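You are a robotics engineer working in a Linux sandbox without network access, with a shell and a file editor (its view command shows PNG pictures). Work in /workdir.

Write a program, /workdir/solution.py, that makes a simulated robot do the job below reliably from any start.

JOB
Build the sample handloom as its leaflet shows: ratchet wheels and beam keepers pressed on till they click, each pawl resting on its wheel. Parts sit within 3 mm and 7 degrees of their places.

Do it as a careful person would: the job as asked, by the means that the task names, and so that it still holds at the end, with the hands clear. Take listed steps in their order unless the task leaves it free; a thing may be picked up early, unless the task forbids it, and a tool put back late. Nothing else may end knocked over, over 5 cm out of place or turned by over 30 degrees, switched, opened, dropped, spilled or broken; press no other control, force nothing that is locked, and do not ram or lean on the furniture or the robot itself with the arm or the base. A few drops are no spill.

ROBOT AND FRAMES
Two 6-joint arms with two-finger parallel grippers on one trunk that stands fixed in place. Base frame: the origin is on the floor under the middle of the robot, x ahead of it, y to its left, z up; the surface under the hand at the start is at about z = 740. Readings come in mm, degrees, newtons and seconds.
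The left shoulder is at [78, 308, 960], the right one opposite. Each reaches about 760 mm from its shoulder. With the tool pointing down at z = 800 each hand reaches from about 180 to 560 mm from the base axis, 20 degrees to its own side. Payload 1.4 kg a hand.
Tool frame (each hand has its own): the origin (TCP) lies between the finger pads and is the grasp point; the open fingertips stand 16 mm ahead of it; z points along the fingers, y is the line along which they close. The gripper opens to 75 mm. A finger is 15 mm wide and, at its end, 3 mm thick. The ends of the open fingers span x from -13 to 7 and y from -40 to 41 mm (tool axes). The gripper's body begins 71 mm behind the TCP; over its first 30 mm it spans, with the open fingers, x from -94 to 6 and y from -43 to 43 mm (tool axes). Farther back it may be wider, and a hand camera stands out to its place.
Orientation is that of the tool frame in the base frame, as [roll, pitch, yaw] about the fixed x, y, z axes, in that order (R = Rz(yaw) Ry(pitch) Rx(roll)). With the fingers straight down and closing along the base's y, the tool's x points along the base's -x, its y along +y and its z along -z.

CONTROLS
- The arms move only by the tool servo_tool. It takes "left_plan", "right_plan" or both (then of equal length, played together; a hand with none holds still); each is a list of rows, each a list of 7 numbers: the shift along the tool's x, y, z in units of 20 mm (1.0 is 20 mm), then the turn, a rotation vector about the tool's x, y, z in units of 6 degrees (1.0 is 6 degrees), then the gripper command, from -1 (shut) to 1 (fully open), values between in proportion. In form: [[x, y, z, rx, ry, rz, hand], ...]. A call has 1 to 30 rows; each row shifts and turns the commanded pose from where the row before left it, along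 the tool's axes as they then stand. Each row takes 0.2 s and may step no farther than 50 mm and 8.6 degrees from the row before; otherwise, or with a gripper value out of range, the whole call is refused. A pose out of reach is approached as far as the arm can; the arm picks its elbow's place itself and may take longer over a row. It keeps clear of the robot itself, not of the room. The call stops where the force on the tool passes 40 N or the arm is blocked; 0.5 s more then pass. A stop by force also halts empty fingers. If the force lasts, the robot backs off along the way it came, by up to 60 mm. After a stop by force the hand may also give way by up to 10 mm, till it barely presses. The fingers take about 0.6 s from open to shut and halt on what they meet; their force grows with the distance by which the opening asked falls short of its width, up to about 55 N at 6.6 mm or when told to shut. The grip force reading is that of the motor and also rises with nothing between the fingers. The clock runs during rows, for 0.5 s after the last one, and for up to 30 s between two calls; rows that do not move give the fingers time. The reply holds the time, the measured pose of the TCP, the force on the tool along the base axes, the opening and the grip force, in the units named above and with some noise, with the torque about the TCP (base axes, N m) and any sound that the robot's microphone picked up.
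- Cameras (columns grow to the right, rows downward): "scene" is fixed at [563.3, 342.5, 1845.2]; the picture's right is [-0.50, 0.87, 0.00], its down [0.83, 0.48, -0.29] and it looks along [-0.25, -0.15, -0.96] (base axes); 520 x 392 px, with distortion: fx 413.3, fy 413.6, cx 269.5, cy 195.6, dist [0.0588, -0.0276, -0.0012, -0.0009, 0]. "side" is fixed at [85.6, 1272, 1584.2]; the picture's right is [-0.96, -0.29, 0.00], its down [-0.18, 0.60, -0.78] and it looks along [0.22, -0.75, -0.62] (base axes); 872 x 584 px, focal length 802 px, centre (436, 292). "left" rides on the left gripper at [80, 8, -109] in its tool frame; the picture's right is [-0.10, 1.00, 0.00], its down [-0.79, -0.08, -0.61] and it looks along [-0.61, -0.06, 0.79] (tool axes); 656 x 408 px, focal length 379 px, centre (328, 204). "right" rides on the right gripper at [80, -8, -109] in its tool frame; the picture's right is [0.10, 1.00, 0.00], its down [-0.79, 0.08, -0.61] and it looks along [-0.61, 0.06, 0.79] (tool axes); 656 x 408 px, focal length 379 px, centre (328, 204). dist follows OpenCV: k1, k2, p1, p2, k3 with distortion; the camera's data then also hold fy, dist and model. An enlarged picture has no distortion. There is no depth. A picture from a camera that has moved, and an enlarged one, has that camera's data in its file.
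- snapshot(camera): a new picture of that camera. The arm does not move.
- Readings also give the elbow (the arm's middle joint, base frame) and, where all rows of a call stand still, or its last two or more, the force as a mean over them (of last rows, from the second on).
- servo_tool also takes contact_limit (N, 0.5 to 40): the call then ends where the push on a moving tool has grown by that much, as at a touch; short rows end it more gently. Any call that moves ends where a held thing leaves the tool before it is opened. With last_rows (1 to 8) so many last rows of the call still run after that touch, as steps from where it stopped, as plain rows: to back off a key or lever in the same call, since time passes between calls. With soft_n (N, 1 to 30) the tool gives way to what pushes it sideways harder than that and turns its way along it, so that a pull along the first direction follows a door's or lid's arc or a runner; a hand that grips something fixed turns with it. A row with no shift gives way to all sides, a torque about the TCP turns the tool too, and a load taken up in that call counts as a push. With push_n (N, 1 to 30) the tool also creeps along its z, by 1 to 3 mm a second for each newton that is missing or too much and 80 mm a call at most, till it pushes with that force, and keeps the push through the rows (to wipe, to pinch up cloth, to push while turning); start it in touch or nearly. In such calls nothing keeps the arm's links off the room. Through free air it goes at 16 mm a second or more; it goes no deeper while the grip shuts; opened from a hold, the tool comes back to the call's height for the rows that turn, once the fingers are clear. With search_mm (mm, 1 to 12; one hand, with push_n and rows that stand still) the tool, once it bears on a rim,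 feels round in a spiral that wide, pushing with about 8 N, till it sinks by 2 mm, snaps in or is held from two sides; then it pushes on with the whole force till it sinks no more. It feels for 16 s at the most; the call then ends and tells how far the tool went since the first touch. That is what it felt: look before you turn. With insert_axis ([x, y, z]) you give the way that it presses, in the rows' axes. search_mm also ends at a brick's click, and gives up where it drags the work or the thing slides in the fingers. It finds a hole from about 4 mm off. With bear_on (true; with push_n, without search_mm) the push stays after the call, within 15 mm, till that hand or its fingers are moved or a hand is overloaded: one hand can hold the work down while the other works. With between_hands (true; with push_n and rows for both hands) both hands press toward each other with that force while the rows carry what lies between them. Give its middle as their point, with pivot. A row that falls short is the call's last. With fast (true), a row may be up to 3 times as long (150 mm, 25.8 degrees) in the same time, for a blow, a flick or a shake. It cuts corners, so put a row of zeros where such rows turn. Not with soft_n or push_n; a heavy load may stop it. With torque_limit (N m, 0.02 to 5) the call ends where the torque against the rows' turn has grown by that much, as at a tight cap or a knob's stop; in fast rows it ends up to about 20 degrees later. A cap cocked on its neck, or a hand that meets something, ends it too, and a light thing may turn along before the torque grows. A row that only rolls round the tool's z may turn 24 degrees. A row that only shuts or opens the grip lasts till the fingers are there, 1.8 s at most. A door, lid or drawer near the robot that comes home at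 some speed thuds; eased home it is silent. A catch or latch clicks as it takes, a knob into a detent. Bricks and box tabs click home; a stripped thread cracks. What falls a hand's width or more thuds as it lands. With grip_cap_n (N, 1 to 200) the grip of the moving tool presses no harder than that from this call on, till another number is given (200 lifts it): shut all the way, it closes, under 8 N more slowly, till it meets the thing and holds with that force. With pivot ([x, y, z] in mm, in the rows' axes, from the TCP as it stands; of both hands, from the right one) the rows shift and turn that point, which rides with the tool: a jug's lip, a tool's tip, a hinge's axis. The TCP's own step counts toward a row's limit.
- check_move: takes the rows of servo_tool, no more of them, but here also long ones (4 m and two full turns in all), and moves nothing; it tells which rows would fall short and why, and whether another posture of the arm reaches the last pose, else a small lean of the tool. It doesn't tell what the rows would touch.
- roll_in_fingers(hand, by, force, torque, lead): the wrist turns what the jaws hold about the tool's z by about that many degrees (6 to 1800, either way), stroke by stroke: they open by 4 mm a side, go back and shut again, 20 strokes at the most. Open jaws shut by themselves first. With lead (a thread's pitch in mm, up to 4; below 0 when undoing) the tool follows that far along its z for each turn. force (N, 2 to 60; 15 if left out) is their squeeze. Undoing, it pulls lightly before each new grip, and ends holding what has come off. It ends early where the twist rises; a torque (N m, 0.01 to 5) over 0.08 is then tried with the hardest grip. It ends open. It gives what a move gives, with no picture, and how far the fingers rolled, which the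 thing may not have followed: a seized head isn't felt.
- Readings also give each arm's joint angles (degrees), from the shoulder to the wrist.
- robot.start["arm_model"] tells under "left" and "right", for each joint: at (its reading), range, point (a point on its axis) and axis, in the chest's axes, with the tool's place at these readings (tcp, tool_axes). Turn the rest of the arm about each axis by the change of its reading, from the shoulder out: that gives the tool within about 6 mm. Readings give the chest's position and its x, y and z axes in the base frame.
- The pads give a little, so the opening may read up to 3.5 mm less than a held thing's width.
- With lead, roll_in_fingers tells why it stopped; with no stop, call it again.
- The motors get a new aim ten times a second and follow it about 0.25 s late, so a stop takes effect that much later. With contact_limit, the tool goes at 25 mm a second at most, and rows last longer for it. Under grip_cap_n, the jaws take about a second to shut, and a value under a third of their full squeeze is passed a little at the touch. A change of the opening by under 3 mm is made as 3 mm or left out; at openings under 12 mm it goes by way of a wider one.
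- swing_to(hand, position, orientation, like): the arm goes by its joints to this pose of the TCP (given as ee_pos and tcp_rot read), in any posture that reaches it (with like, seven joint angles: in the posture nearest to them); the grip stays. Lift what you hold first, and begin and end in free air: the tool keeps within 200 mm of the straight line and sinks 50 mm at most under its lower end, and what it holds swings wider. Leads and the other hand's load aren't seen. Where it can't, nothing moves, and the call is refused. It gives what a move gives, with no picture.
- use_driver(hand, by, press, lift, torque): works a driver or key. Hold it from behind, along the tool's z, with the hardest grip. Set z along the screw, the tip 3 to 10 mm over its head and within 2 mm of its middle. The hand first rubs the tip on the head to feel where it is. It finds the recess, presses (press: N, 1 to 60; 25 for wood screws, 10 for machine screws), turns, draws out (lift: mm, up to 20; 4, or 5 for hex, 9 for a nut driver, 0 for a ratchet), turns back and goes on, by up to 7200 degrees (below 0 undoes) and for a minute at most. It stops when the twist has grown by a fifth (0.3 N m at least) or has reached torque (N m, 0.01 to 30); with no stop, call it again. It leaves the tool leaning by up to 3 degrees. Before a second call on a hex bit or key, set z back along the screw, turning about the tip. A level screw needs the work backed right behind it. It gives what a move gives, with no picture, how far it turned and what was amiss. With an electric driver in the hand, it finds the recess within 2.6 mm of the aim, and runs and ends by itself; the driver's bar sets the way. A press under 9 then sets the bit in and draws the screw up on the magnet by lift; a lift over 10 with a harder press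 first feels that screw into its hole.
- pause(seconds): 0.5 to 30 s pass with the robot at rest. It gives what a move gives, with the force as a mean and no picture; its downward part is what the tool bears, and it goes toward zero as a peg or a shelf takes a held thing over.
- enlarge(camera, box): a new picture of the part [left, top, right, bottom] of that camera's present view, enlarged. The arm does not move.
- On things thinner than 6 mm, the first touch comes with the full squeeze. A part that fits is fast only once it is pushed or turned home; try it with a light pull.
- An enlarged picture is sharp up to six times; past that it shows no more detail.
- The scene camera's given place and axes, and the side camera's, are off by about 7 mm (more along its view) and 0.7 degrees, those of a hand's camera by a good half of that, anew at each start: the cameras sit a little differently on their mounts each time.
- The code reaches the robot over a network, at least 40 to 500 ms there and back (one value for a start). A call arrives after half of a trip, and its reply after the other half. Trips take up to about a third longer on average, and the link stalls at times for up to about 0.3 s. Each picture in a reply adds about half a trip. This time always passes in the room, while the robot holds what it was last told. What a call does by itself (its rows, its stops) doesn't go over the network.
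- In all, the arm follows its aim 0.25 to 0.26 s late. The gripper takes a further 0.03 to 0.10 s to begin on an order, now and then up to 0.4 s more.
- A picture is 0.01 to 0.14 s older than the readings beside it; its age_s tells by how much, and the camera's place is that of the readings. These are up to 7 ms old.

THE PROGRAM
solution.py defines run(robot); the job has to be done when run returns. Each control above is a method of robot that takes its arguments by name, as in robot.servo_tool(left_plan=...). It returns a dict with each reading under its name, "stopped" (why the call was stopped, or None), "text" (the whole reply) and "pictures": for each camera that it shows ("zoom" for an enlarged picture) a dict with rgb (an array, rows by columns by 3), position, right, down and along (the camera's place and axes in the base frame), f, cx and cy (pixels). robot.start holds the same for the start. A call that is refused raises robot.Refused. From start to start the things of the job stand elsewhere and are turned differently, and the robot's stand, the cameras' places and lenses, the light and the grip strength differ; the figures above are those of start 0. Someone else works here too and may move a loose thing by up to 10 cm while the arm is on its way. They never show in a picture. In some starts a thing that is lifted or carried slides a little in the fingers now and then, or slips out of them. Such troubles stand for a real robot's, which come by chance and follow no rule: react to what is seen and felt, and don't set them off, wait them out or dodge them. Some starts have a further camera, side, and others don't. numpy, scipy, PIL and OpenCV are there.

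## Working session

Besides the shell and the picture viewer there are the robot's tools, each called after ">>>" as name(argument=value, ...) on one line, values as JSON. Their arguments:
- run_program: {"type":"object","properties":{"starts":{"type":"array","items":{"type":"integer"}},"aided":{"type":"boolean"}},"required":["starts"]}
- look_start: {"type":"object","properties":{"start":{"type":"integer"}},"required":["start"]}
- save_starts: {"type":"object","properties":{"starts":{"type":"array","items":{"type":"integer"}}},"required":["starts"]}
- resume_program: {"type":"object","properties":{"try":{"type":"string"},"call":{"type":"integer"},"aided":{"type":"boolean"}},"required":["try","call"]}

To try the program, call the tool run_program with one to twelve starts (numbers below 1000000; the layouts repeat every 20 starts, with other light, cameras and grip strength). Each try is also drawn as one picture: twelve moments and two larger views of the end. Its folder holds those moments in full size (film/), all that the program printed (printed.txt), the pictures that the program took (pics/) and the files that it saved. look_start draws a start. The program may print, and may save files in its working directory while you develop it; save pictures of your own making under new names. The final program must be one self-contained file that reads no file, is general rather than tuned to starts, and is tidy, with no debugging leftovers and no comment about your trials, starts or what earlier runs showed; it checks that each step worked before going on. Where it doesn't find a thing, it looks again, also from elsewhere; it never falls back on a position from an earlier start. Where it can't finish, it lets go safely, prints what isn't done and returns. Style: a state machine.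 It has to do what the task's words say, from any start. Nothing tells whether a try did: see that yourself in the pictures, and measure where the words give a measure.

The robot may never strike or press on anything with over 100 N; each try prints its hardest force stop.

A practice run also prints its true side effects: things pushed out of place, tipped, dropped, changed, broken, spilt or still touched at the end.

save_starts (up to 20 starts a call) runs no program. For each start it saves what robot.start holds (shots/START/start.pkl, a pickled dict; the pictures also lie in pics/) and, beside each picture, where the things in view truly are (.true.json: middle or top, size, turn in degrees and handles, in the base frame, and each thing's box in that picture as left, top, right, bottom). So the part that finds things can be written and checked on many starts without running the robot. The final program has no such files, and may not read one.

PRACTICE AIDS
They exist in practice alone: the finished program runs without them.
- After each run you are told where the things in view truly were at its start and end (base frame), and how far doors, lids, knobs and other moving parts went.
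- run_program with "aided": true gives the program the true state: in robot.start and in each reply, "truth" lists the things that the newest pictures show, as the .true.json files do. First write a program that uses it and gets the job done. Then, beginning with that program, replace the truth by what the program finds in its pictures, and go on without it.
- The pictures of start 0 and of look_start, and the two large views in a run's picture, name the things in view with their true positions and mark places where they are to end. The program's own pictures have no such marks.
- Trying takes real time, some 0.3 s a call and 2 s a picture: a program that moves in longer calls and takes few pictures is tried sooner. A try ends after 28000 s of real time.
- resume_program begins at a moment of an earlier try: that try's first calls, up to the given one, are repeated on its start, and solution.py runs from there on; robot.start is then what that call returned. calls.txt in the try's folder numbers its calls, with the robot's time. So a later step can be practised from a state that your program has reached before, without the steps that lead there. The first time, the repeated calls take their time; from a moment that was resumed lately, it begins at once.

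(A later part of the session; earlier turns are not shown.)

```bash
cd /workdir && wc -l src/*.py dev/*.py dev/*.sh
```

```text
    10 src/0_head.py
   204 src/a_geom.py
   135 src/b_models.py
   264 src/c_vision.py
   221 src/d_arm.py
   110 src/e_plan.py
   284 src/f_loom.py
   191 src/g_world.py
   326 src/h_build.py
    22 dev/arm1.py
    53 dev/arm2.py
   121 dev/debug.py
    75 dev/dims.py
    22 dev/e1.py
    33 dev/e2.py
    16 dev/e3.py
    42 dev/e4.py
    26 dev/e5.py
    14 dev/e6.py
    28 dev/env.py
    31 dev/envd.py
    53 dev/fing.py
    10 dev/fv.py
    18 dev/kin0.py
    76 dev/lib0.py
    17 dev/m.py
    23 dev/meas.py
    19 dev/mk.py
    16 dev/plan1.py
    77 dev/pm.py
    14 dev/surv.py
    10 dev/t.py
    15 dev/x1.py
    21 dev/x2.py
     9 dev/xlib.py
     2 dev/ins.sh
     3 dev/lg.sh
     2 dev/sum.sh
  2613 total
```

```bash
cd /workdir && cat src/0_head.py src/a_geom.py src/b_models.py
```

```text
import functools
import itertools
import math

import cv2
import numpy as np
from scipy.optimize import least_squares
from scipy.spatial import ConvexHull
from scipy.spatial.transform import Rotation

# ---------------------------------------------------------------- geometry

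X, Y, Z = np.eye(3)


def unit(v):
    v = np.asarray(v, float)
    return v / np.linalg.norm(v, axis=-1, keepdims=True)


def rot(vector):
    """Rotation matrix of a rotation vector in radians."""
    return cv2.Rodrigues(np.asarray(vector, float))[0]


def turn(axis, degrees):
    return rot(np.asarray(axis, float) * math.radians(degrees))


def turns(axis, degrees):
    """Rotation matrices about one axis, for many angles."""
    K, a = np.cross(np.eye(3), axis), np.radians(degrees)[..., None, None]
    return np.eye(3) + np.sin(a) * K + (1 - np.cos(a)) * (K @ K)


def rotvec(R):
    return Rotation.from_matrix(R[..., :3, :3]).as_rotvec()


def angle(R):
    return math.degrees(math.acos(min(1.0, max(-1.0, (R[0, 0] + R[1, 1] + R[2, 2] - 1) / 2))))


def pose(p=(0, 0, 0), R=None):
    T = np.eye(4)
    T[:3, 3] = p
    if R is not None:
        T[:3, :3] = R
    return T


def flat(x, y, z, yaw=0.0):
    return pose((x, y, z), turn(Z, yaw))


def spun(axis, degrees):
    return pose(R=turn(axis, degrees))


def inv(T):
    return pose(-T[:3, :3].T @ T[:3, 3], T[:3, :3].T)


def apply(T, points):
    """Points as carried by a pose, or by each of a stack of poses."""
    moved = np.asarray(points, float) @ np.swapaxes(T[..., :3, :3], -1, -2)
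    return moved + (T[:3, 3] if T.ndim == 2 else T[:, None, :3, 3])


def shifted(T, by):
    moved = T.copy()
    moved[..., :3, 3] += by
    return moved


def twist(step, pivot):
    """The motion that turns by step[3:] about pivot and shifts by step[:3]."""
    R = rot(step[3:])
    return pose(pivot - R @ pivot + step[:3], R)


def untwist(T, pivot):
    return np.r_[apply(T, pivot) - pivot, rotvec(T)]


def between(A, B, share):
    return pose(A[:3, 3] + share * (B[:3, 3] - A[:3, 3]),
                rot(share * rotvec(B[:3, :3] @ A[:3, :3].T)) @ A[:3, :3])


def apart(A, B):
    """Distance in mm and angle in degrees between two poses."""
    return float(np.linalg.norm(A[:3, 3] - B[:3, 3])), angle(A[:3, :3].T @ B[:3, :3])


def line(A, B, step, degrees=3.0):
    """Poses on the straight way from A to B, without A."""
    distance, turned = apart(A, B)
    count = max(1, math.ceil(distance / step), math.ceil(turned / degrees))
    return np.array([between(A, B, (k + 1) / count) for k in range(count)])


def heading(T):
    return math.degrees(math.atan2(T[1, 0], T[0, 0]))


class Solid:
    """A convex piece: its planes (inside where n.p <= d), corners and edges, and whether these show."""

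    def __init__(self, corners, colour, seen=True):
        hull = ConvexHull(corners)
        _, first = np.unique(hull.equations.round(4) + 0.0, axis=0, return_index=True)
        self.normals, self.offsets = hull.equations[first, :3], -hull.equations[first, 3]
        self.corners, self.colour, self.seen, self.round = hull.points[hull.vertices], colour, seen, None
        on = np.abs(self.corners @ self.normals.T - self.offsets) < 1e-2
        self.lines = [(self.corners[i], self.corners[j]) for i in range(len(on)) for j in range(i)
                      if (on[i] & on[j]).sum() > 1]


def box(xs, ys, zs, colour, seen=True):
    return Solid([(x, y, z) for x in xs for y in ys for z in zs], colour, seen)


def ring(centre, axis, radius, count):
    """Points on a circle, and their tangents."""
    u, v = np.roll(axis, 1), np.roll(axis, 2)
    a = np.arange(count)[:, None] * 2 * math.pi / count
    return centre + radius * (np.cos(a) * u + np.sin(a) * v), np.cos(a) * v - np.sin(a) * u


def rod(centre, axis, span, radius, colour):
    ends = [np.asarray(centre, float) + axis * s for s in span]
    solid = Solid(np.vstack([ring(e, axis, radius, 12)[0] for e in ends]), colour, seen=False)
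    solid.round = (ends, axis, radius)
    return solid


def along(a, b, spacing):
    """Points on a line, and their tangents."""
    count = max(1, int(round(np.linalg.norm(b - a) / spacing)))
    return a + (b - a) * (np.arange(count)[:, None] + 0.5) / count, np.tile(unit(b - a), (count, 1))


class Shape:
    """A union of convex solids, with points along the edges that a camera can see.

    holes and lines add edges, fringe is the doubtful zone round it in a picture, and berth the room
    that anything else must leave it."""

    def __init__(self, solids, holes=(), lines=(), spacing=2.0, fringe=-0.3, berth=0.0):
        self.solids, self.spacing, self.fringe, self.berth = solids, spacing, fringe, berth
        self.normals = np.vstack([s.normals for s in solids])
        self.offsets = np.concatenate([s.offsets for s in solids])
        self.starts = np.cumsum([0] + [len(s.offsets) for s in solids[:-1]])
        self.corners = np.vstack([s.corners for s in solids])
        self.low, self.high = self.corners.min(0), self.corners.max(0)
        self.middle, self.reach = (self.low + self.high) / 2, np.linalg.norm(self.high - self.low) / 2
        rims = [(e, s.round[1], s.round[2]) for s in solids if s.round for e in s.round[0]]
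        marks = [along(a, b, spacing) for s in solids if s.seen for a, b in s.lines]
        marks += [ring(c, axis, r, max(16, int(6.3 * r / spacing))) for c, axis, r in rims]
        points, tangents = (np.vstack([m[k] for m in marks] + [np.zeros((0, 3))]) for k in (0, 1))
        keep = self.creased(points, tangents)
        marks = [(points[keep], tangents[keep])] + [ring(np.array(c, float), axis, r, 24) for c, axis, r in holes]
        marks += [along(np.array(a), np.array(b), spacing) for a, b in lines]
        self.points, self.tangents = (np.vstack([m[k] for m in marks]) for k in (0, 1))

    def probes(self):
        """Points on its corners and edges, to feel for collisions with."""
        spread = []
        for solid in self.solids:
            spacing = max(np.linalg.norm(np.ptp(solid.corners, axis=0)) / 9, 4.5)
            spread += [solid.corners] + [along(a, b, spacing)[0] for a, b in solid.lines
                                         if np.linalg.norm(b - a) > 1.4 * spacing]
        points = np.vstack(spread)
        points = points[np.unique(points // 1.5, axis=0, return_index=True)[1]]
        return points[self.depth(points) > -0.2]

    def depth(self, points):
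        """About how far each point lies outside the shape; below zero inside."""
        return np.maximum.reduceat(points @ self.normals.T - self.offsets, self.starts, axis=1).min(1)

    def creased(self, points, tangents):
        """Tells the true edges from seams between solids that lie flush."""
        u = unit(np.cross(tangents, [0.31, 0.53, 0.79]))
        v = np.cross(tangents, u)
        inside = sum(self.depth(points + 0.3 * (math.cos(a) * u + math.sin(a) * v)) < 0
                     for a in np.arange(16) * math.pi / 8 + 0.01)
        return (np.abs(inside - 8) > 1) & (inside < 15)

    def outline(self, eye):
        """Edge points and tangents as seen from eye, with the flanks of round solids."""
        marks = [(self.points, self.tangents)]
        for (a, b), axis, radius in (s.round for s in self.solids if s.round):
            out = eye - a - axis * ((eye - a) @ axis)
            far = np.linalg.norm(out)
            if far > 1.5 * radius:
                for side in (-1, 1):
                    off = radius / far * (out * radius / far
                                          + side * np.cross(axis, out) * math.sqrt(1 - (radius / far) ** 2))
                    marks.append(along(a + off, b + off, self.spacing))
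        return np.vstack([m[0] for m in marks]), np.vstack([m[1] for m in marks])

    def hit(self, eye, rays, grow=0.0):
        """Where along each ray the shape is first met (inf if never), and on which solid."""
        slope = (rays @ self.normals.T).astype(np.float32)
        slope[np.abs(slope) < 1e-7] = 1e-7
        at = (self.offsets + grow - self.normals @ eye).astype(np.float32) / slope
        enter = np.maximum.reduceat(np.where(slope < 0, at, -np.inf), self.starts, axis=1)
        leave = np.minimum.reduceat(np.where(slope > 0, at, np.inf), self.starts, axis=1)
        enter = np.where((enter < leave) & (leave > 0), enter, np.inf)
        return enter.min(1), enter.argmin(1)


# ---------------------------------------------------------------- the kit

TABLE = 740.0
ANY, WOOD, TAN, SIDE, BROWN, GREY, RED, YELLOW, WHITE, BLUE, CRIMSON, METAL = range(12)


def tint(green, blue, slant, long, narrow):
    """A colour as an ellipse in the plane of log(G/R) and log(B/R)."""
    way = unit([slant, 1.0])
    return [green, blue, way[0] / long, way[1] / long, way[1] / narrow, -way[0] / narrow]


PALETTE = np.array([
    [0] * 6, tint(-0.38, -0.88, 0.42, 0.42, 0.10), tint(-0.29, -0.70, 0.42, 0.38, 0.10),
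    tint(-0.54, -1.25, 0.28, 0.70, 0.15), tint(-0.24, -0.38, 0.45, 0.36, 0.13),
    tint(-0.04, -0.08, 0.45, 0.30, 0.12), tint(-0.92, -1.35, 0.55, 0.50, 0.18),
    tint(-0.28, -2.10, 0.03, 0.90, 0.20), tint(-0.09, -0.22, 0.50, 0.28, 0.10),
    tint(0.35, 0.85, 0.55, 0.45, 0.14), tint(-1.30, -1.45, 0.70, 0.55, 0.22), [0] * 6])
SHADES = {WHITE: 1, GREY: -1, BROWN: -1}

ORIGIN = (0, 0, 0)


def mirrored(make):
    return [make(s) for s in (-1, 1)]


def base_shape():
    """The origin is the middle of the top; x runs along the grooves."""
    deep = (-14, 0)
    solids = [box((-160, 160), (-105, 105), (-22, -14), WOOD), box((-160, 160), (-53.5, 53.5), deep, WOOD)]
    for s in (-1, 1):
        solids += [box((-160, 160), (s * 91.5, s * 105), deep, WOOD), box((-160, 160), (s * 74.5, s * 78.5), deep, WOOD)]
        solids += mirrored(lambda t: box((t * 145.5, t * 160), (s * 78.5, s * 91.5), deep, WOOD))
        solids += mirrored(lambda t: box((t * 12.5, t * 160), (s * 53.5, s * 74.5), deep, WOOD))
    return Shape(solids)


def comb(xs, half, lows, highs, colour):
    return [box(xs[i:i + 2], (-half, half), zs, colour) for i, zs in enumerate(zip(lows, highs))]


def side_shape(pinned):
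    xs = [-145, -133.6, -122.4, -91.6, -78.4, -60, -46.5, -23.5, 60, 78.4, 91.6, 122.4, 133.6, 145]
    tops = [80, 62, 80, 48.6, 80, 105, 97, 105, 80, 48.6, 80, 62, 80]
    pins = mirrored(lambda s: rod((s * 42, 0, 88), Y, (-26, -6), 3.9, METAL)) if pinned else []
    return Shape(comb(xs, 6, [0] * 13, tops, SIDE) + pins)


def beam_shape(yarn):
    """x runs from the steel stub to the knob."""
    core = [((-110, -94.8), 4, METAL), ((-94.8, 92.6), 6, WOOD), ((-77.5, 77.5), 15, WOOD), ((92.6, 107.6), 16.9, WOOD)]
    return Shape([rod(ORIGIN, X, *piece) for piece in core + yarn])


def prism(outline, zs, colour):
    return Solid([(x, y, z) for x, y in outline for z in zs], colour)


def wheel_shape():
    def corners(k, radius, half):
        return [(radius * math.cos(a), radius * math.sin(a)) for a in np.radians([22.5 * k - half, 22.5 * k + half])]
    teeth = [prism(corners(k, 20, 8) + corners(k, 22, 3.2), (-7, 7), GREY) for k in range(16)]
    core = prism([c for k in range(16) for c in corners(k, 20, 8)], (-7, 7), GREY)
    return Shape([core] + teeth, holes=mirrored(lambda s: ((0, 0, 7 * s), Z, 4.6)), spacing=1.5)


def pawl_shape():
    """The origin is the middle of the hole; x runs to the tip."""
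    shank = prism([(4, 7.5), (4, -7.5), (52, 4.8), (52, -4.8), (54.7, 0)], (-5, 5), RED)
    return Shape([rod(ORIGIN, Z, (-5, 5), 9, RED), shank], holes=mirrored(lambda s: ((0, 0, 5 * s), Z, 4.3)), spacing=1.5)


def tray_solids(ys):
    rim = (5.5, 15.5)
    return ([box((-160, 160), ys, (0, 5.5), TAN), box((-160, 160), (ys[0], ys[0] + 5), rim, TAN),
             box((-160, 160), (ys[1] - 5, ys[1]), rim, TAN)]
            + mirrored(lambda s: box((s * 155, s * 160), (ys[0] + 5, ys[1] - 5), rim, TAN)))


def frame_tray_shape():
    solids = tray_solids((-250.5, 35.5))
    for s in (-1, 1):
        solids += [box((s * 37, s * 53), ys, (5.5, 23), TAN)
                   for ys in ((-197, -191.5), (-180.5, -149.5), (-138.5, -107.5), (-96.5, -50.5), (-37.5, -6.5), (6.5, 20))]
        solids += [box((s * 105.5, s * 139), (-229, -191), (5.5, 27), TAN)]
    return Shape(solids, spacing=3)


def fittings_tray_shape():
    solids = tray_solids((-128, 148)) + [box((-125, 125), (-111.3, -85), (5.5, 26.5), TAN)]
    for ys in ((28, 41.5), (54.5, 105.5), (118.5, 131)):
        solids += mirrored(lambda s: box((s * 81, s * 89), ys, (5.5, 37.5), TAN))
    return Shape(solids, spacing=3)


SHAPES = {
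    'table': Shape([box((-200, 1200), (-900, 1200), (-30, 0), ANY, seen=False)]),
    'leaflet': Shape([Solid([(x, y, z) for x, z in ((0, 0), (150, 258), (190, 0)) for y in (-210, 210)], WHITE)],
                     spacing=6, berth=12),
    'base': base_shape(),
    'frame tray': frame_tray_shape(),
    'fittings tray': fittings_tray_shape(),
    'plain side': side_shape(False),
    'pinned side': side_shape(True),
    'rail': Shape(comb([-103, -92, -78, 78, 92, 103], 5, [0, 18, 0, 18, 0], [44] * 5, WOOD)),
    'post': Shape([box((-12, 12), (-10, 10), (0, 37.5), WOOD), box((-12, 12), (-10, 2), (37.5, 110), WOOD)]
                  + mirrored(lambda s: box((s * 5.6, s * 12), (2, 10), (37.5, 110), WOOD))),
    'heddle': Shape([box((-61.5, 61.5), (-5, 5), zs, BROWN) for zs in ((0, 12.5), (77.3, 90))]
                    + mirrored(lambda s: box((s * 52, s * 61.5), (-5, 5), (12.5, 77.3), BROWN))
                    + [box((-55, 55), (-1, 1), (5, 85), METAL, seen=False)]),
    'cloth beam': beam_shape([((-60, 60), 17, WHITE)]),
    'warp beam': beam_shape([((24 * k - 60, 24 * k - 36), 20, (BLUE, CRIMSON)[k % 2]) for k in range(5)]),
    'shuttle': Shape([box((-100, 100), (-10.8, 10.8), (-5, 5), WOOD),
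                      Solid([(s * x, t * y, u * z) for x, y, z in ((53.5, 10.8, 6.5), (50.5, 13.5, 6.5), (50.5, 10.8, 9.5))
                             for s in (-1, 1) for t in (-1, 1) for u in (-1, 1)], YELLOW)]),
    'wheel': wheel_shape(),
    'pawl': pawl_shape(),
    'keeper': Shape([box((-15, 15), (-7.5, 7.5), (0, 12), BROWN), box((-6, 6), (-6, 6), (-17, 0), BROWN)], spacing=1.0),
}

# The heights at which parts can rest on the things that hold them.
FLOORS = {'base': 0.0, 'frame tray': 5.5, 'fittings tray': 5.5}

# Where the parts are packed, in the frame of their tray.
PACKING = {
    'frame tray': [('plain side', flat(0, 0, 9)), ('pinned side', flat(0, -44, 9)), ('rail', flat(0, -102, 9)),
                   ('rail', flat(0, -144, 9)), ('heddle', flat(0, -186, 9)),
                   ('post', flat(-122, -210, 9, 90)), ('post', flat(122, -210, 9, 90))],
    'fittings tray': [('cloth beam', flat(0, 112, 32)), ('warp beam', flat(0, 48, 32)), ('shuttle', flat(0, 0, 15.5))]
    + [('wheel', flat(x, -50, 13)) for x in (-115, -45)] + [('pawl', flat(x, -50, 11)) for x in (8, 86)]
    + [('keeper', flat(x, -98, 27)) for x in (-105, -35, 35, 105)],
}
```

```bash
cd /workdir && cat src/d_arm.py src/e_plan.py
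```

```text
# ---------------------------------------------------------------- the arms

OPEN = 75.0
TIP = np.array([0, 0, 16.0])
WRIST = np.array([-44, 0, -166.3])
DOWN = np.diag([-1.0, 1, -1])
UPPER_ARM, FOREARM, WRIST_DROP = np.array([0, 0, 264.0]), np.array([-60, 0, 245.0]), np.array([0, 0, 74.0])
STIFFNESS = np.array([80, 80, 80, 12, 10, 10]) * 1000.0
LOWEST, HIGHEST = np.array([-120, -85, 22, -87, -85, -116]), np.array([120, 115, 170, 87, 85, 116])


def finger_shape(s):
    """In the tool's axes, with the pad on the plane y = 0."""
    def cut(back, thick):
        return [(x, s * y, 15.8 - back) for x in (6.1, -5.5 - 0.84 * back) for y in (0.04 * back - 0.4, thick)]
    cuts = [cut(0, 2.3), cut(28, 7.0), cut(52, 17.1), cut(72, 25.6)]
    lines = [(cuts[0][0], cuts[0][1]), (cuts[0][1], cuts[1][1]), (cuts[1][1], cuts[2][1]), (cut(8, 0)[2], cuts[2][2])]
    solids = [Solid(a + b, GREY, seen=False) for a, b in ((cuts[0], cuts[1]), (cuts[1], cuts[3]))]
    return Shape(solids + [box((-94, 6), (0, s * 26), (-71, -54), GREY, seen=False)],
                 lines=lines, spacing=1.5, fringe=1.0)


def robot_shape(solids, berth=8.0):
    return Shape(solids, fringe=4.0, berth=berth, spacing=6)


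FINGERS = mirrored(finger_shape)
PALM = robot_shape([box((-94, 6), (-43, 43), (-86, -60), ANY)], berth=3.0)
HAND = robot_shape([rod((-44, 0, 0), Z, (-200, -86), 30, ANY), box((-100, -70), (-22, 22), (-125, -86), ANY),
                    box((-14, 75), (-12, 12), (-131, -116), ANY), box((70, 106), (-22, 22), (-140, -103), ANY)], berth=6.0)
LINKS = [robot_shape([rod(ORIGIN, Z, (0, 295), 36, ANY)]),
         robot_shape([rod((-45, 0, 0), Z, (-30, 275), 44, ANY)]),
         robot_shape([box((-35, 35), (-40, 40), (-45, 32), ANY), rod((0, 0, -74), X, (20, 100), 34, ANY)])]
TRUNK = Shape([box((-70, 160), (-440, 440), (810, 860), ANY)], spacing=8, berth=5.0)
SHOULDERS = robot_shape([rod((-15, 0, 0), Z, (860, 1500), 30, ANY)]
                        + mirrored(lambda s: rod((65, s * 300, 0), Z, (860, 1000), 55, ANY)))


def frames(q):
    """For rows of joint angles: the poses of upper arm, forearm, wrist and tool, from the arm's foot."""
    T = np.tile(np.eye(4), (4, len(q), 1, 1))
    swing = turns(Z, q[:, 0])
    R = [swing @ turns(Y, pitch) for pitch in (q[:, 1], q[:, 1:3].sum(1), q[:, 1:4].sum(1) - 180)]
    T[:, :, :3, :3] = R + [R[2] @ turns(X, q[:, 4]) @ turns(Z, q[:, 5]) @ DOWN]
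    T[0, :, :3, 3] = swing @ (20 * X)
    for k, reach in enumerate((R[0] @ UPPER_ARM, R[1] @ FOREARM, -R[2] @ WRIST_DROP - T[3, :, :3, :3] @ WRIST)):
        T[k + 1, :, :3, 3] = T[k, :, :3, 3] + reach
    return T


def angles(T):
    """Joint angles for a stack of tool poses given from the arm's foot; nan where out of reach."""
    wrist = T[:, :3, 3] + T[:, :3, :3] @ WRIST
    swing = np.degrees(np.arctan2(wrist[:, 1], wrist[:, 0]))
    R = turns(Z, -swing) @ T[:, :3, :3] @ DOWN
    pitch, roll, spin = np.arctan2(R[:, 0, 2], R[:, 2, 2]), np.arcsin(-R[:, 1, 2].clip(-1, 1)), np.arctan2(*R[:, 1, :2].T)
    out = np.hypot(wrist[:, 0], wrist[:, 1]) - 20 + WRIST_DROP[2] * np.sin(pitch)
    up = wrist[:, 2] + WRIST_DROP[2] * np.cos(pitch)
    a, b = UPPER_ARM[2], np.linalg.norm(FOREARM)
    cosine = (out ** 2 + up ** 2 - a * a - b * b) / (2 * a * b)
    bend = np.arccos(np.where(np.abs(cosine) < 1, cosine, np.nan))
    shoulder = np.arctan2(out, up) - np.arctan2(b * np.sin(bend), a + b * np.cos(bend))
    elbow = bend + math.atan2(-FOREARM[0], FOREARM[2])
    return np.column_stack([swing, np.degrees([shoulder, elbow, pitch + math.pi - shoulder - elbow, roll, spin]).T])


def strain(q):
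    """Grows as joints near their stops; inf beyond them."""
    room = np.nan_to_num(np.minimum(q - LOWEST, HIGHEST - q), nan=-1)
    return np.where(room.min(-1) > 0, (np.maximum(1 - room / 22, 0) ** 2).sum(-1) * 4, np.inf)


def hand_pieces(tools, opening):
    """The two fingers, the palm and the rest of a hand, each with its poses for a stack of tool poses."""
    half = tools[:, :3, 1] * np.reshape(opening, (-1, 1)) / 2
    return [(FINGERS[0], shifted(tools, -half)), (FINGERS[1], shifted(tools, half)), (PALM, tools), (HAND, tools)]


def camera_pose(picture):
    u, _, vt = np.linalg.svd(np.array([picture['right'], picture['down'], picture['along']]).T)
    return pose(picture['position'], u @ vt)


class Arm:
    """One arm. All poses are true ones: the readings are put right by what its camera has seen."""

    # Sigmas of the joints' offsets in degrees, and of the foot's shift in mm and its lean in degrees.
    DOUBT = np.array([1.5, 1.5, 1.5, 3, 3, 3, 10, 10, 6, 0.4, 0.4])

    def __init__(self, robot, name):
        self.robot, self.name, self.side = robot, name, 1 if name == 'left' else -1
        self.nominal, self.parked = pose((60, self.side * 300, 960)), np.array([self.side * 95.0, -15, 105, 60, 0, 0])
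        self.errors, self.spread = np.zeros(11), np.diag(self.DOUBT ** 2)
        self.sightings, self.local = [], np.eye(4)
        self.load, self.grip, self.flush, self.asked = None, None, None, OPEN
        self.clicked = self.watching = False
        self.read(robot.start)
        self.aim = self.q
        self.mount = inv(self.tool) @ camera_pose(robot.start['pictures'][name])

    def read(self, reply):
        self.reply = reply
        R = Rotation.from_euler('xyz', reply[self.name + '_tcp_rot'], degrees=True).as_matrix()
        self.q = angles((inv(self.nominal) @ pose(reply[self.name + '_ee_pos'], R))[None])[0]
        self.opening = reply[self.name + '_opening']
        self.force = np.array(reply[self.name + '_contact_force'])
        self.clicked = self.clicked or 'click' in reply.get('text', '')
        self.carry()

    def carry(self):
        if self.load:
            self.load.T = self.tool @ self.grip

    def foot(self, errors):
        return self.nominal @ pose(errors[6:9], rot(np.radians([errors[9], errors[10], 0])))

    def links(self, q):
        return self.local @ self.foot(self.errors) @ frames(np.atleast_2d(q) + self.errors[:6])

    def joints(self, T):
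        """The readings at which the tool stands at a pose, or at each of a stack of poses."""
        q = angles((inv(self.local @ self.foot(self.errors)) @ T).reshape(-1, 4, 4)) - self.errors[:6]
        return q.reshape(T.shape[:-2] + (6,))

    @property
    def tool(self):
        return self.links(self.q)[3, 0]

    @property
    def aimed(self):
        return self.links(self.aim)[3, 0]

    def pieces(self, q, opening):
        """The arm's shapes, each with its poses for the rows of q: the hand's first, the upper arm last."""
        links = self.links(q)
        return hand_pieces(links[3], opening) + list(zip(LINKS, links))[::-1]

    def body(self, q=None, opening=None):
        pieces = self.pieces(self.q if q is None else q, self.opening if opening is None else opening)
        return [Thing(self.name + ' arm', shape, T[0]) for shape, T in pieces]

    def camera(self, q, errors):
        return self.foot(errors) @ frames(q[None] + errors[:6])[3, 0] @ self.mount

    def camera_doubt(self):
        """A root of the covariance of where the camera is, as a twist about the TCP."""
        here, pivot = inv(self.camera(self.q, self.errors)), self.tool[:3, 3]
        J = np.array([untwist(self.camera(self.q, self.errors + 0.1 * e) @ here, pivot) * 10 for e in np.eye(11)]).T
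        return np.linalg.cholesky(J @ self.spread @ J.T + np.diag(np.r_[[1.5] * 3, [0.005] * 3] ** 2))

    def learn(self, seen, covariance):
        """Takes in one more true pose of the camera, and solves for the arm's errors anew."""
        noise = covariance + np.diag(np.r_[[0.8] * 3, [0.003] * 3] ** 2)
        self.sightings.append((self.q, seen, self.tool[:3, 3], np.linalg.inv(np.linalg.cholesky(noise))))

        def misses(errors):
            return np.concatenate([weight @ untwist(T @ inv(self.camera(q, errors)), pivot)
                                   for q, T, pivot, weight in self.sightings] + [errors / self.DOUBT])
        best = least_squares(misses, self.errors, loss='soft_l1', f_scale=2.0, max_nfev=20)
        self.errors, self.spread = best.x, np.linalg.inv(best.jac.T @ best.jac)

    def play(self, qs):
        """Runs through rows of joint angles."""
        poses = frames(np.vstack([self.aim, qs]))[3]
        steps = np.linalg.inv(poses[:-1]) @ poses[1:]
        rows = np.column_stack([steps[:, :3, 3] / 20, np.degrees(rotvec(steps)) / 6,
                                np.full(len(steps), 2 * self.asked / OPEN - 1)])
        for first in range(0, len(rows), 30):
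            self.read(self.robot.servo_tool(**{self.name + '_plan': rows[first:first + 30].tolist()}))
            if self.reply['stopped']:
                self.aim = self.q
                raise Setback(f'the {self.name} arm was stopped: {self.reply["stopped"]}')
        self.aim = qs[-1]

    def slide(self, goal, step=12.0):
        """Moves the aim straight to goal; against something that holds it, the tool stays behind and presses."""
        qs = self.joints(line(self.aimed, goal, step))
        if not np.isfinite(qs).all():
            raise Setback('the way is out of reach')
        self.play(qs)

    def settle(self, goal, within=1.0, tries=4):
        """In free air: goes straight to goal, and trims away what the joints' friction leaves."""
        self.slide(goal)
        for _ in range(tries):
            distance, turned = apart(self.tool, goal)
            if distance < within and turned < 0.5 * within:
                break
            self.aim = self.joints(between(goal, self.tool, 0.7))
            self.slide(goal)

    def levers(self, point):
        """How a point that rides with the tool moves, in mm for a radian of each joint."""
        tools = self.links(self.q + np.eye(6))[3]
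        return np.degrees(apply(tools, apply(inv(self.tool), [point]))[:, 0] - point)

    def compliance(self, point):
        """How far such a point gives way, in mm for each newton."""
        levers = self.levers(point)
        return levers.T / STIFFNESS @ levers

    def bear(self, tool, point, force):
        """Sets the aim so far off the pose tool that the soft joints push with a force at a point."""
        goal = np.clip(self.joints(tool) + np.degrees(self.levers(point) @ force / STIFFNESS), LOWEST, HIGHEST)
        if not np.isfinite(goal).all():
            raise Setback('the way is out of reach')
        distance, turned = apart(self.aimed, self.links(goal)[3, 0])
        self.play(np.linspace(self.aim, goal, 2 + int(max(distance / 4, turned / 2)))[1:])

    def jaws(self, opening):
        self.asked = float(np.clip(opening, 0, OPEN))
        self.play(np.tile(self.aim, (3, 1)))

    def take(self, part, grip):
        self.load, self.grip, self.flush, part.holder = part, grip, grip, None

    def let_go(self, opening):
        """Opens the fingers and draws them back."""
        self.load = None
        self.jaws(opening)
        self.slide(self.aimed @ pose(-45 * Z), step=8.0)
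# ---------------------------------------------------------------- planning

class Setback(Exception):
    """A step did not work out; the text says how."""


def sunk(shape, points):
    """For each set of points in a shape's frame: how far the nearest lies outside it, if that is near."""
    outside = np.maximum(shape.low - points, points - shape.high).max(-1)
    least = np.maximum(outside.min(1), Obstacles.NEAR)
    i, j = np.nonzero(outside < Obstacles.NEAR)
    if len(i):
        np.minimum.at(least, i, shape.depth(points[i, j]))
    return least


def gaps(shape, other, poses):
    """The room between two shapes, for each pose of the first in the frame of the other."""
    return np.minimum(sunk(other, apply(poses, shape.probes)), sunk(shape, apply(np.linalg.inv(poses), other.probes)))


class Obstacles:
    """Things that stand still while something moves."""

    NEAR = 32.0

    def __init__(self, things):
        self.shapes = [t.shape for t in things]
        self.into = np.array([inv(t.T) for t in things])
        self.middles = np.array([apply(t.T, t.shape.middle) for t in things])
        self.lows, self.highs, self.reaches, self.berths = (
            np.array([getattr(s, a) for s in self.shapes]) for a in ('low', 'high', 'reach', 'berth'))

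    def room(self, pieces, most=16.0):
        """For each row of the pieces' poses: the least room, less the berths, and at most most."""
        room = np.full(len(pieces[0][1]), most)
        for shape, poses in pieces:
            corners = apply(poses, list(itertools.product(*zip(shape.low, shape.high))))
            local = apply(self.into, corners.reshape(-1, 3)).reshape(len(self.shapes), -1, 8, 3)
            theirs = apply(np.linalg.inv(poses), self.middles)
            far = np.maximum(np.maximum(self.lows[:, None] - local.max(2), local.min(2) - self.highs[:, None]).max(-1),
                             (np.maximum(shape.low - theirs, theirs - shape.high).max(-1) - self.reaches).T)
            berths = self.berths + shape.berth
            for k in np.argsort(far.min(1)):
                rows = np.flatnonzero(far[k] - berths[k] < np.where(room > -3, room, -np.inf))
                if len(rows):
                    room[rows] = np.minimum(room[rows], gaps(shape, self.shapes[k], self.into[k] @ poses[rows]) - berths[k])
        return room


class Mover:
    """An arm with its opening and its load, among obstacles."""

    def __init__(self, arm, things, opening, load=None, grip=None):
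        self.arm, self.opening, self.load, self.grip = arm, opening, load, grip
        self.obstacles = Obstacles([t for t in things if t is not load])

    def room(self, qs, most=16.0):
        pieces = self.arm.pieces(qs, self.opening)
        loaded = [(self.load.shape, pieces[2][1] @ self.grip)] if self.load else []
        room = self.obstacles.room(pieces[:-2] + loaded, most)
        return np.minimum(room, self.obstacles.room([(s, T @ pose(90 * Z)) for s, T in pieces[-2:-1]], most))

    def steps(self, a, b, step, degrees):
        """Rows from a to b by the joints, without a."""
        fine = np.linspace(a, b, 9)
        tools = frames(fine)[3]
        way = np.linalg.norm(np.diff(tools[:, :3, 3], axis=0), axis=1).max()
        turned = max(angle(A.T @ B) for A, B in zip(tools[:-1, :3, :3], tools[1:, :3, :3]))
        return np.linspace(a, b, 1 + max(1, math.ceil(8 * max(way / step, turned / degrees))))[1:]

    def route(self, start, goal):
        """Corners of a free way between two sets of joint angles."""
        ends = self.room([start, goal])

        def free(a, b):
            qs = self.steps(a, b, 18, 5)
            away = np.minimum(*(np.abs(qs - end).max(1) + 2 * room for end, room in zip((start, goal), ends)))
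            needed = np.minimum(away / 2 - 1.5, 12)
            return all((self.room(qs[part], 12.5) > needed[part]).all()
                       for part in (slice(len(qs) // 2, None, 5), slice(None)))

        if free(start, goal):
            return [start, goal]
        rng, trees = np.random.default_rng(1), ([[start]], [[goal]])
        for turn_number in range(400):
            grown, other = trees[turn_number % 2], trees[1 - turn_number % 2]
            branch = grown[rng.integers(len(grown)) if turn_number > 12 else 0]
            q = branch[-1] + rng.uniform(0, 0.5) * (other[0][0] - branch[-1]) + rng.normal(size=6) * min(2 + turn_number / 3, 20)
            q = np.clip(q + rng.uniform(0, 1) * np.array([0, -26, -6, 14, 0, 0]), LOWEST, HIGHEST)
            if self.room([q])[0] > 8 and free(branch[-1], q):
                grown.append(branch + [q])
                nearest = min(other, key=lambda b: np.abs(b[-1] - q).sum())
                if free(q, nearest[-1]):
                    corners = grown[-1] + nearest[::-1]
                    return self.straightened(corners if corners[0] is start else corners[::-1], free)
        raise Setback('no free way for the arm')

    @staticmethod
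    def straightened(corners, free):
        kept, at = corners[:1], 0
        while at < len(corners) - 1:
            at = next(k for k in range(len(corners) - 1, at, -1) if k == at + 1 or free(corners[at], corners[k]))
            kept.append(corners[at])
        return kept

    def rows(self, start, goal):
        corners = self.route(start, goal)
        pace = (30, 6) if self.load else (42, 7.5)
        return np.vstack([self.steps(a, b, *pace) for a, b in zip(corners, corners[1:])])
```

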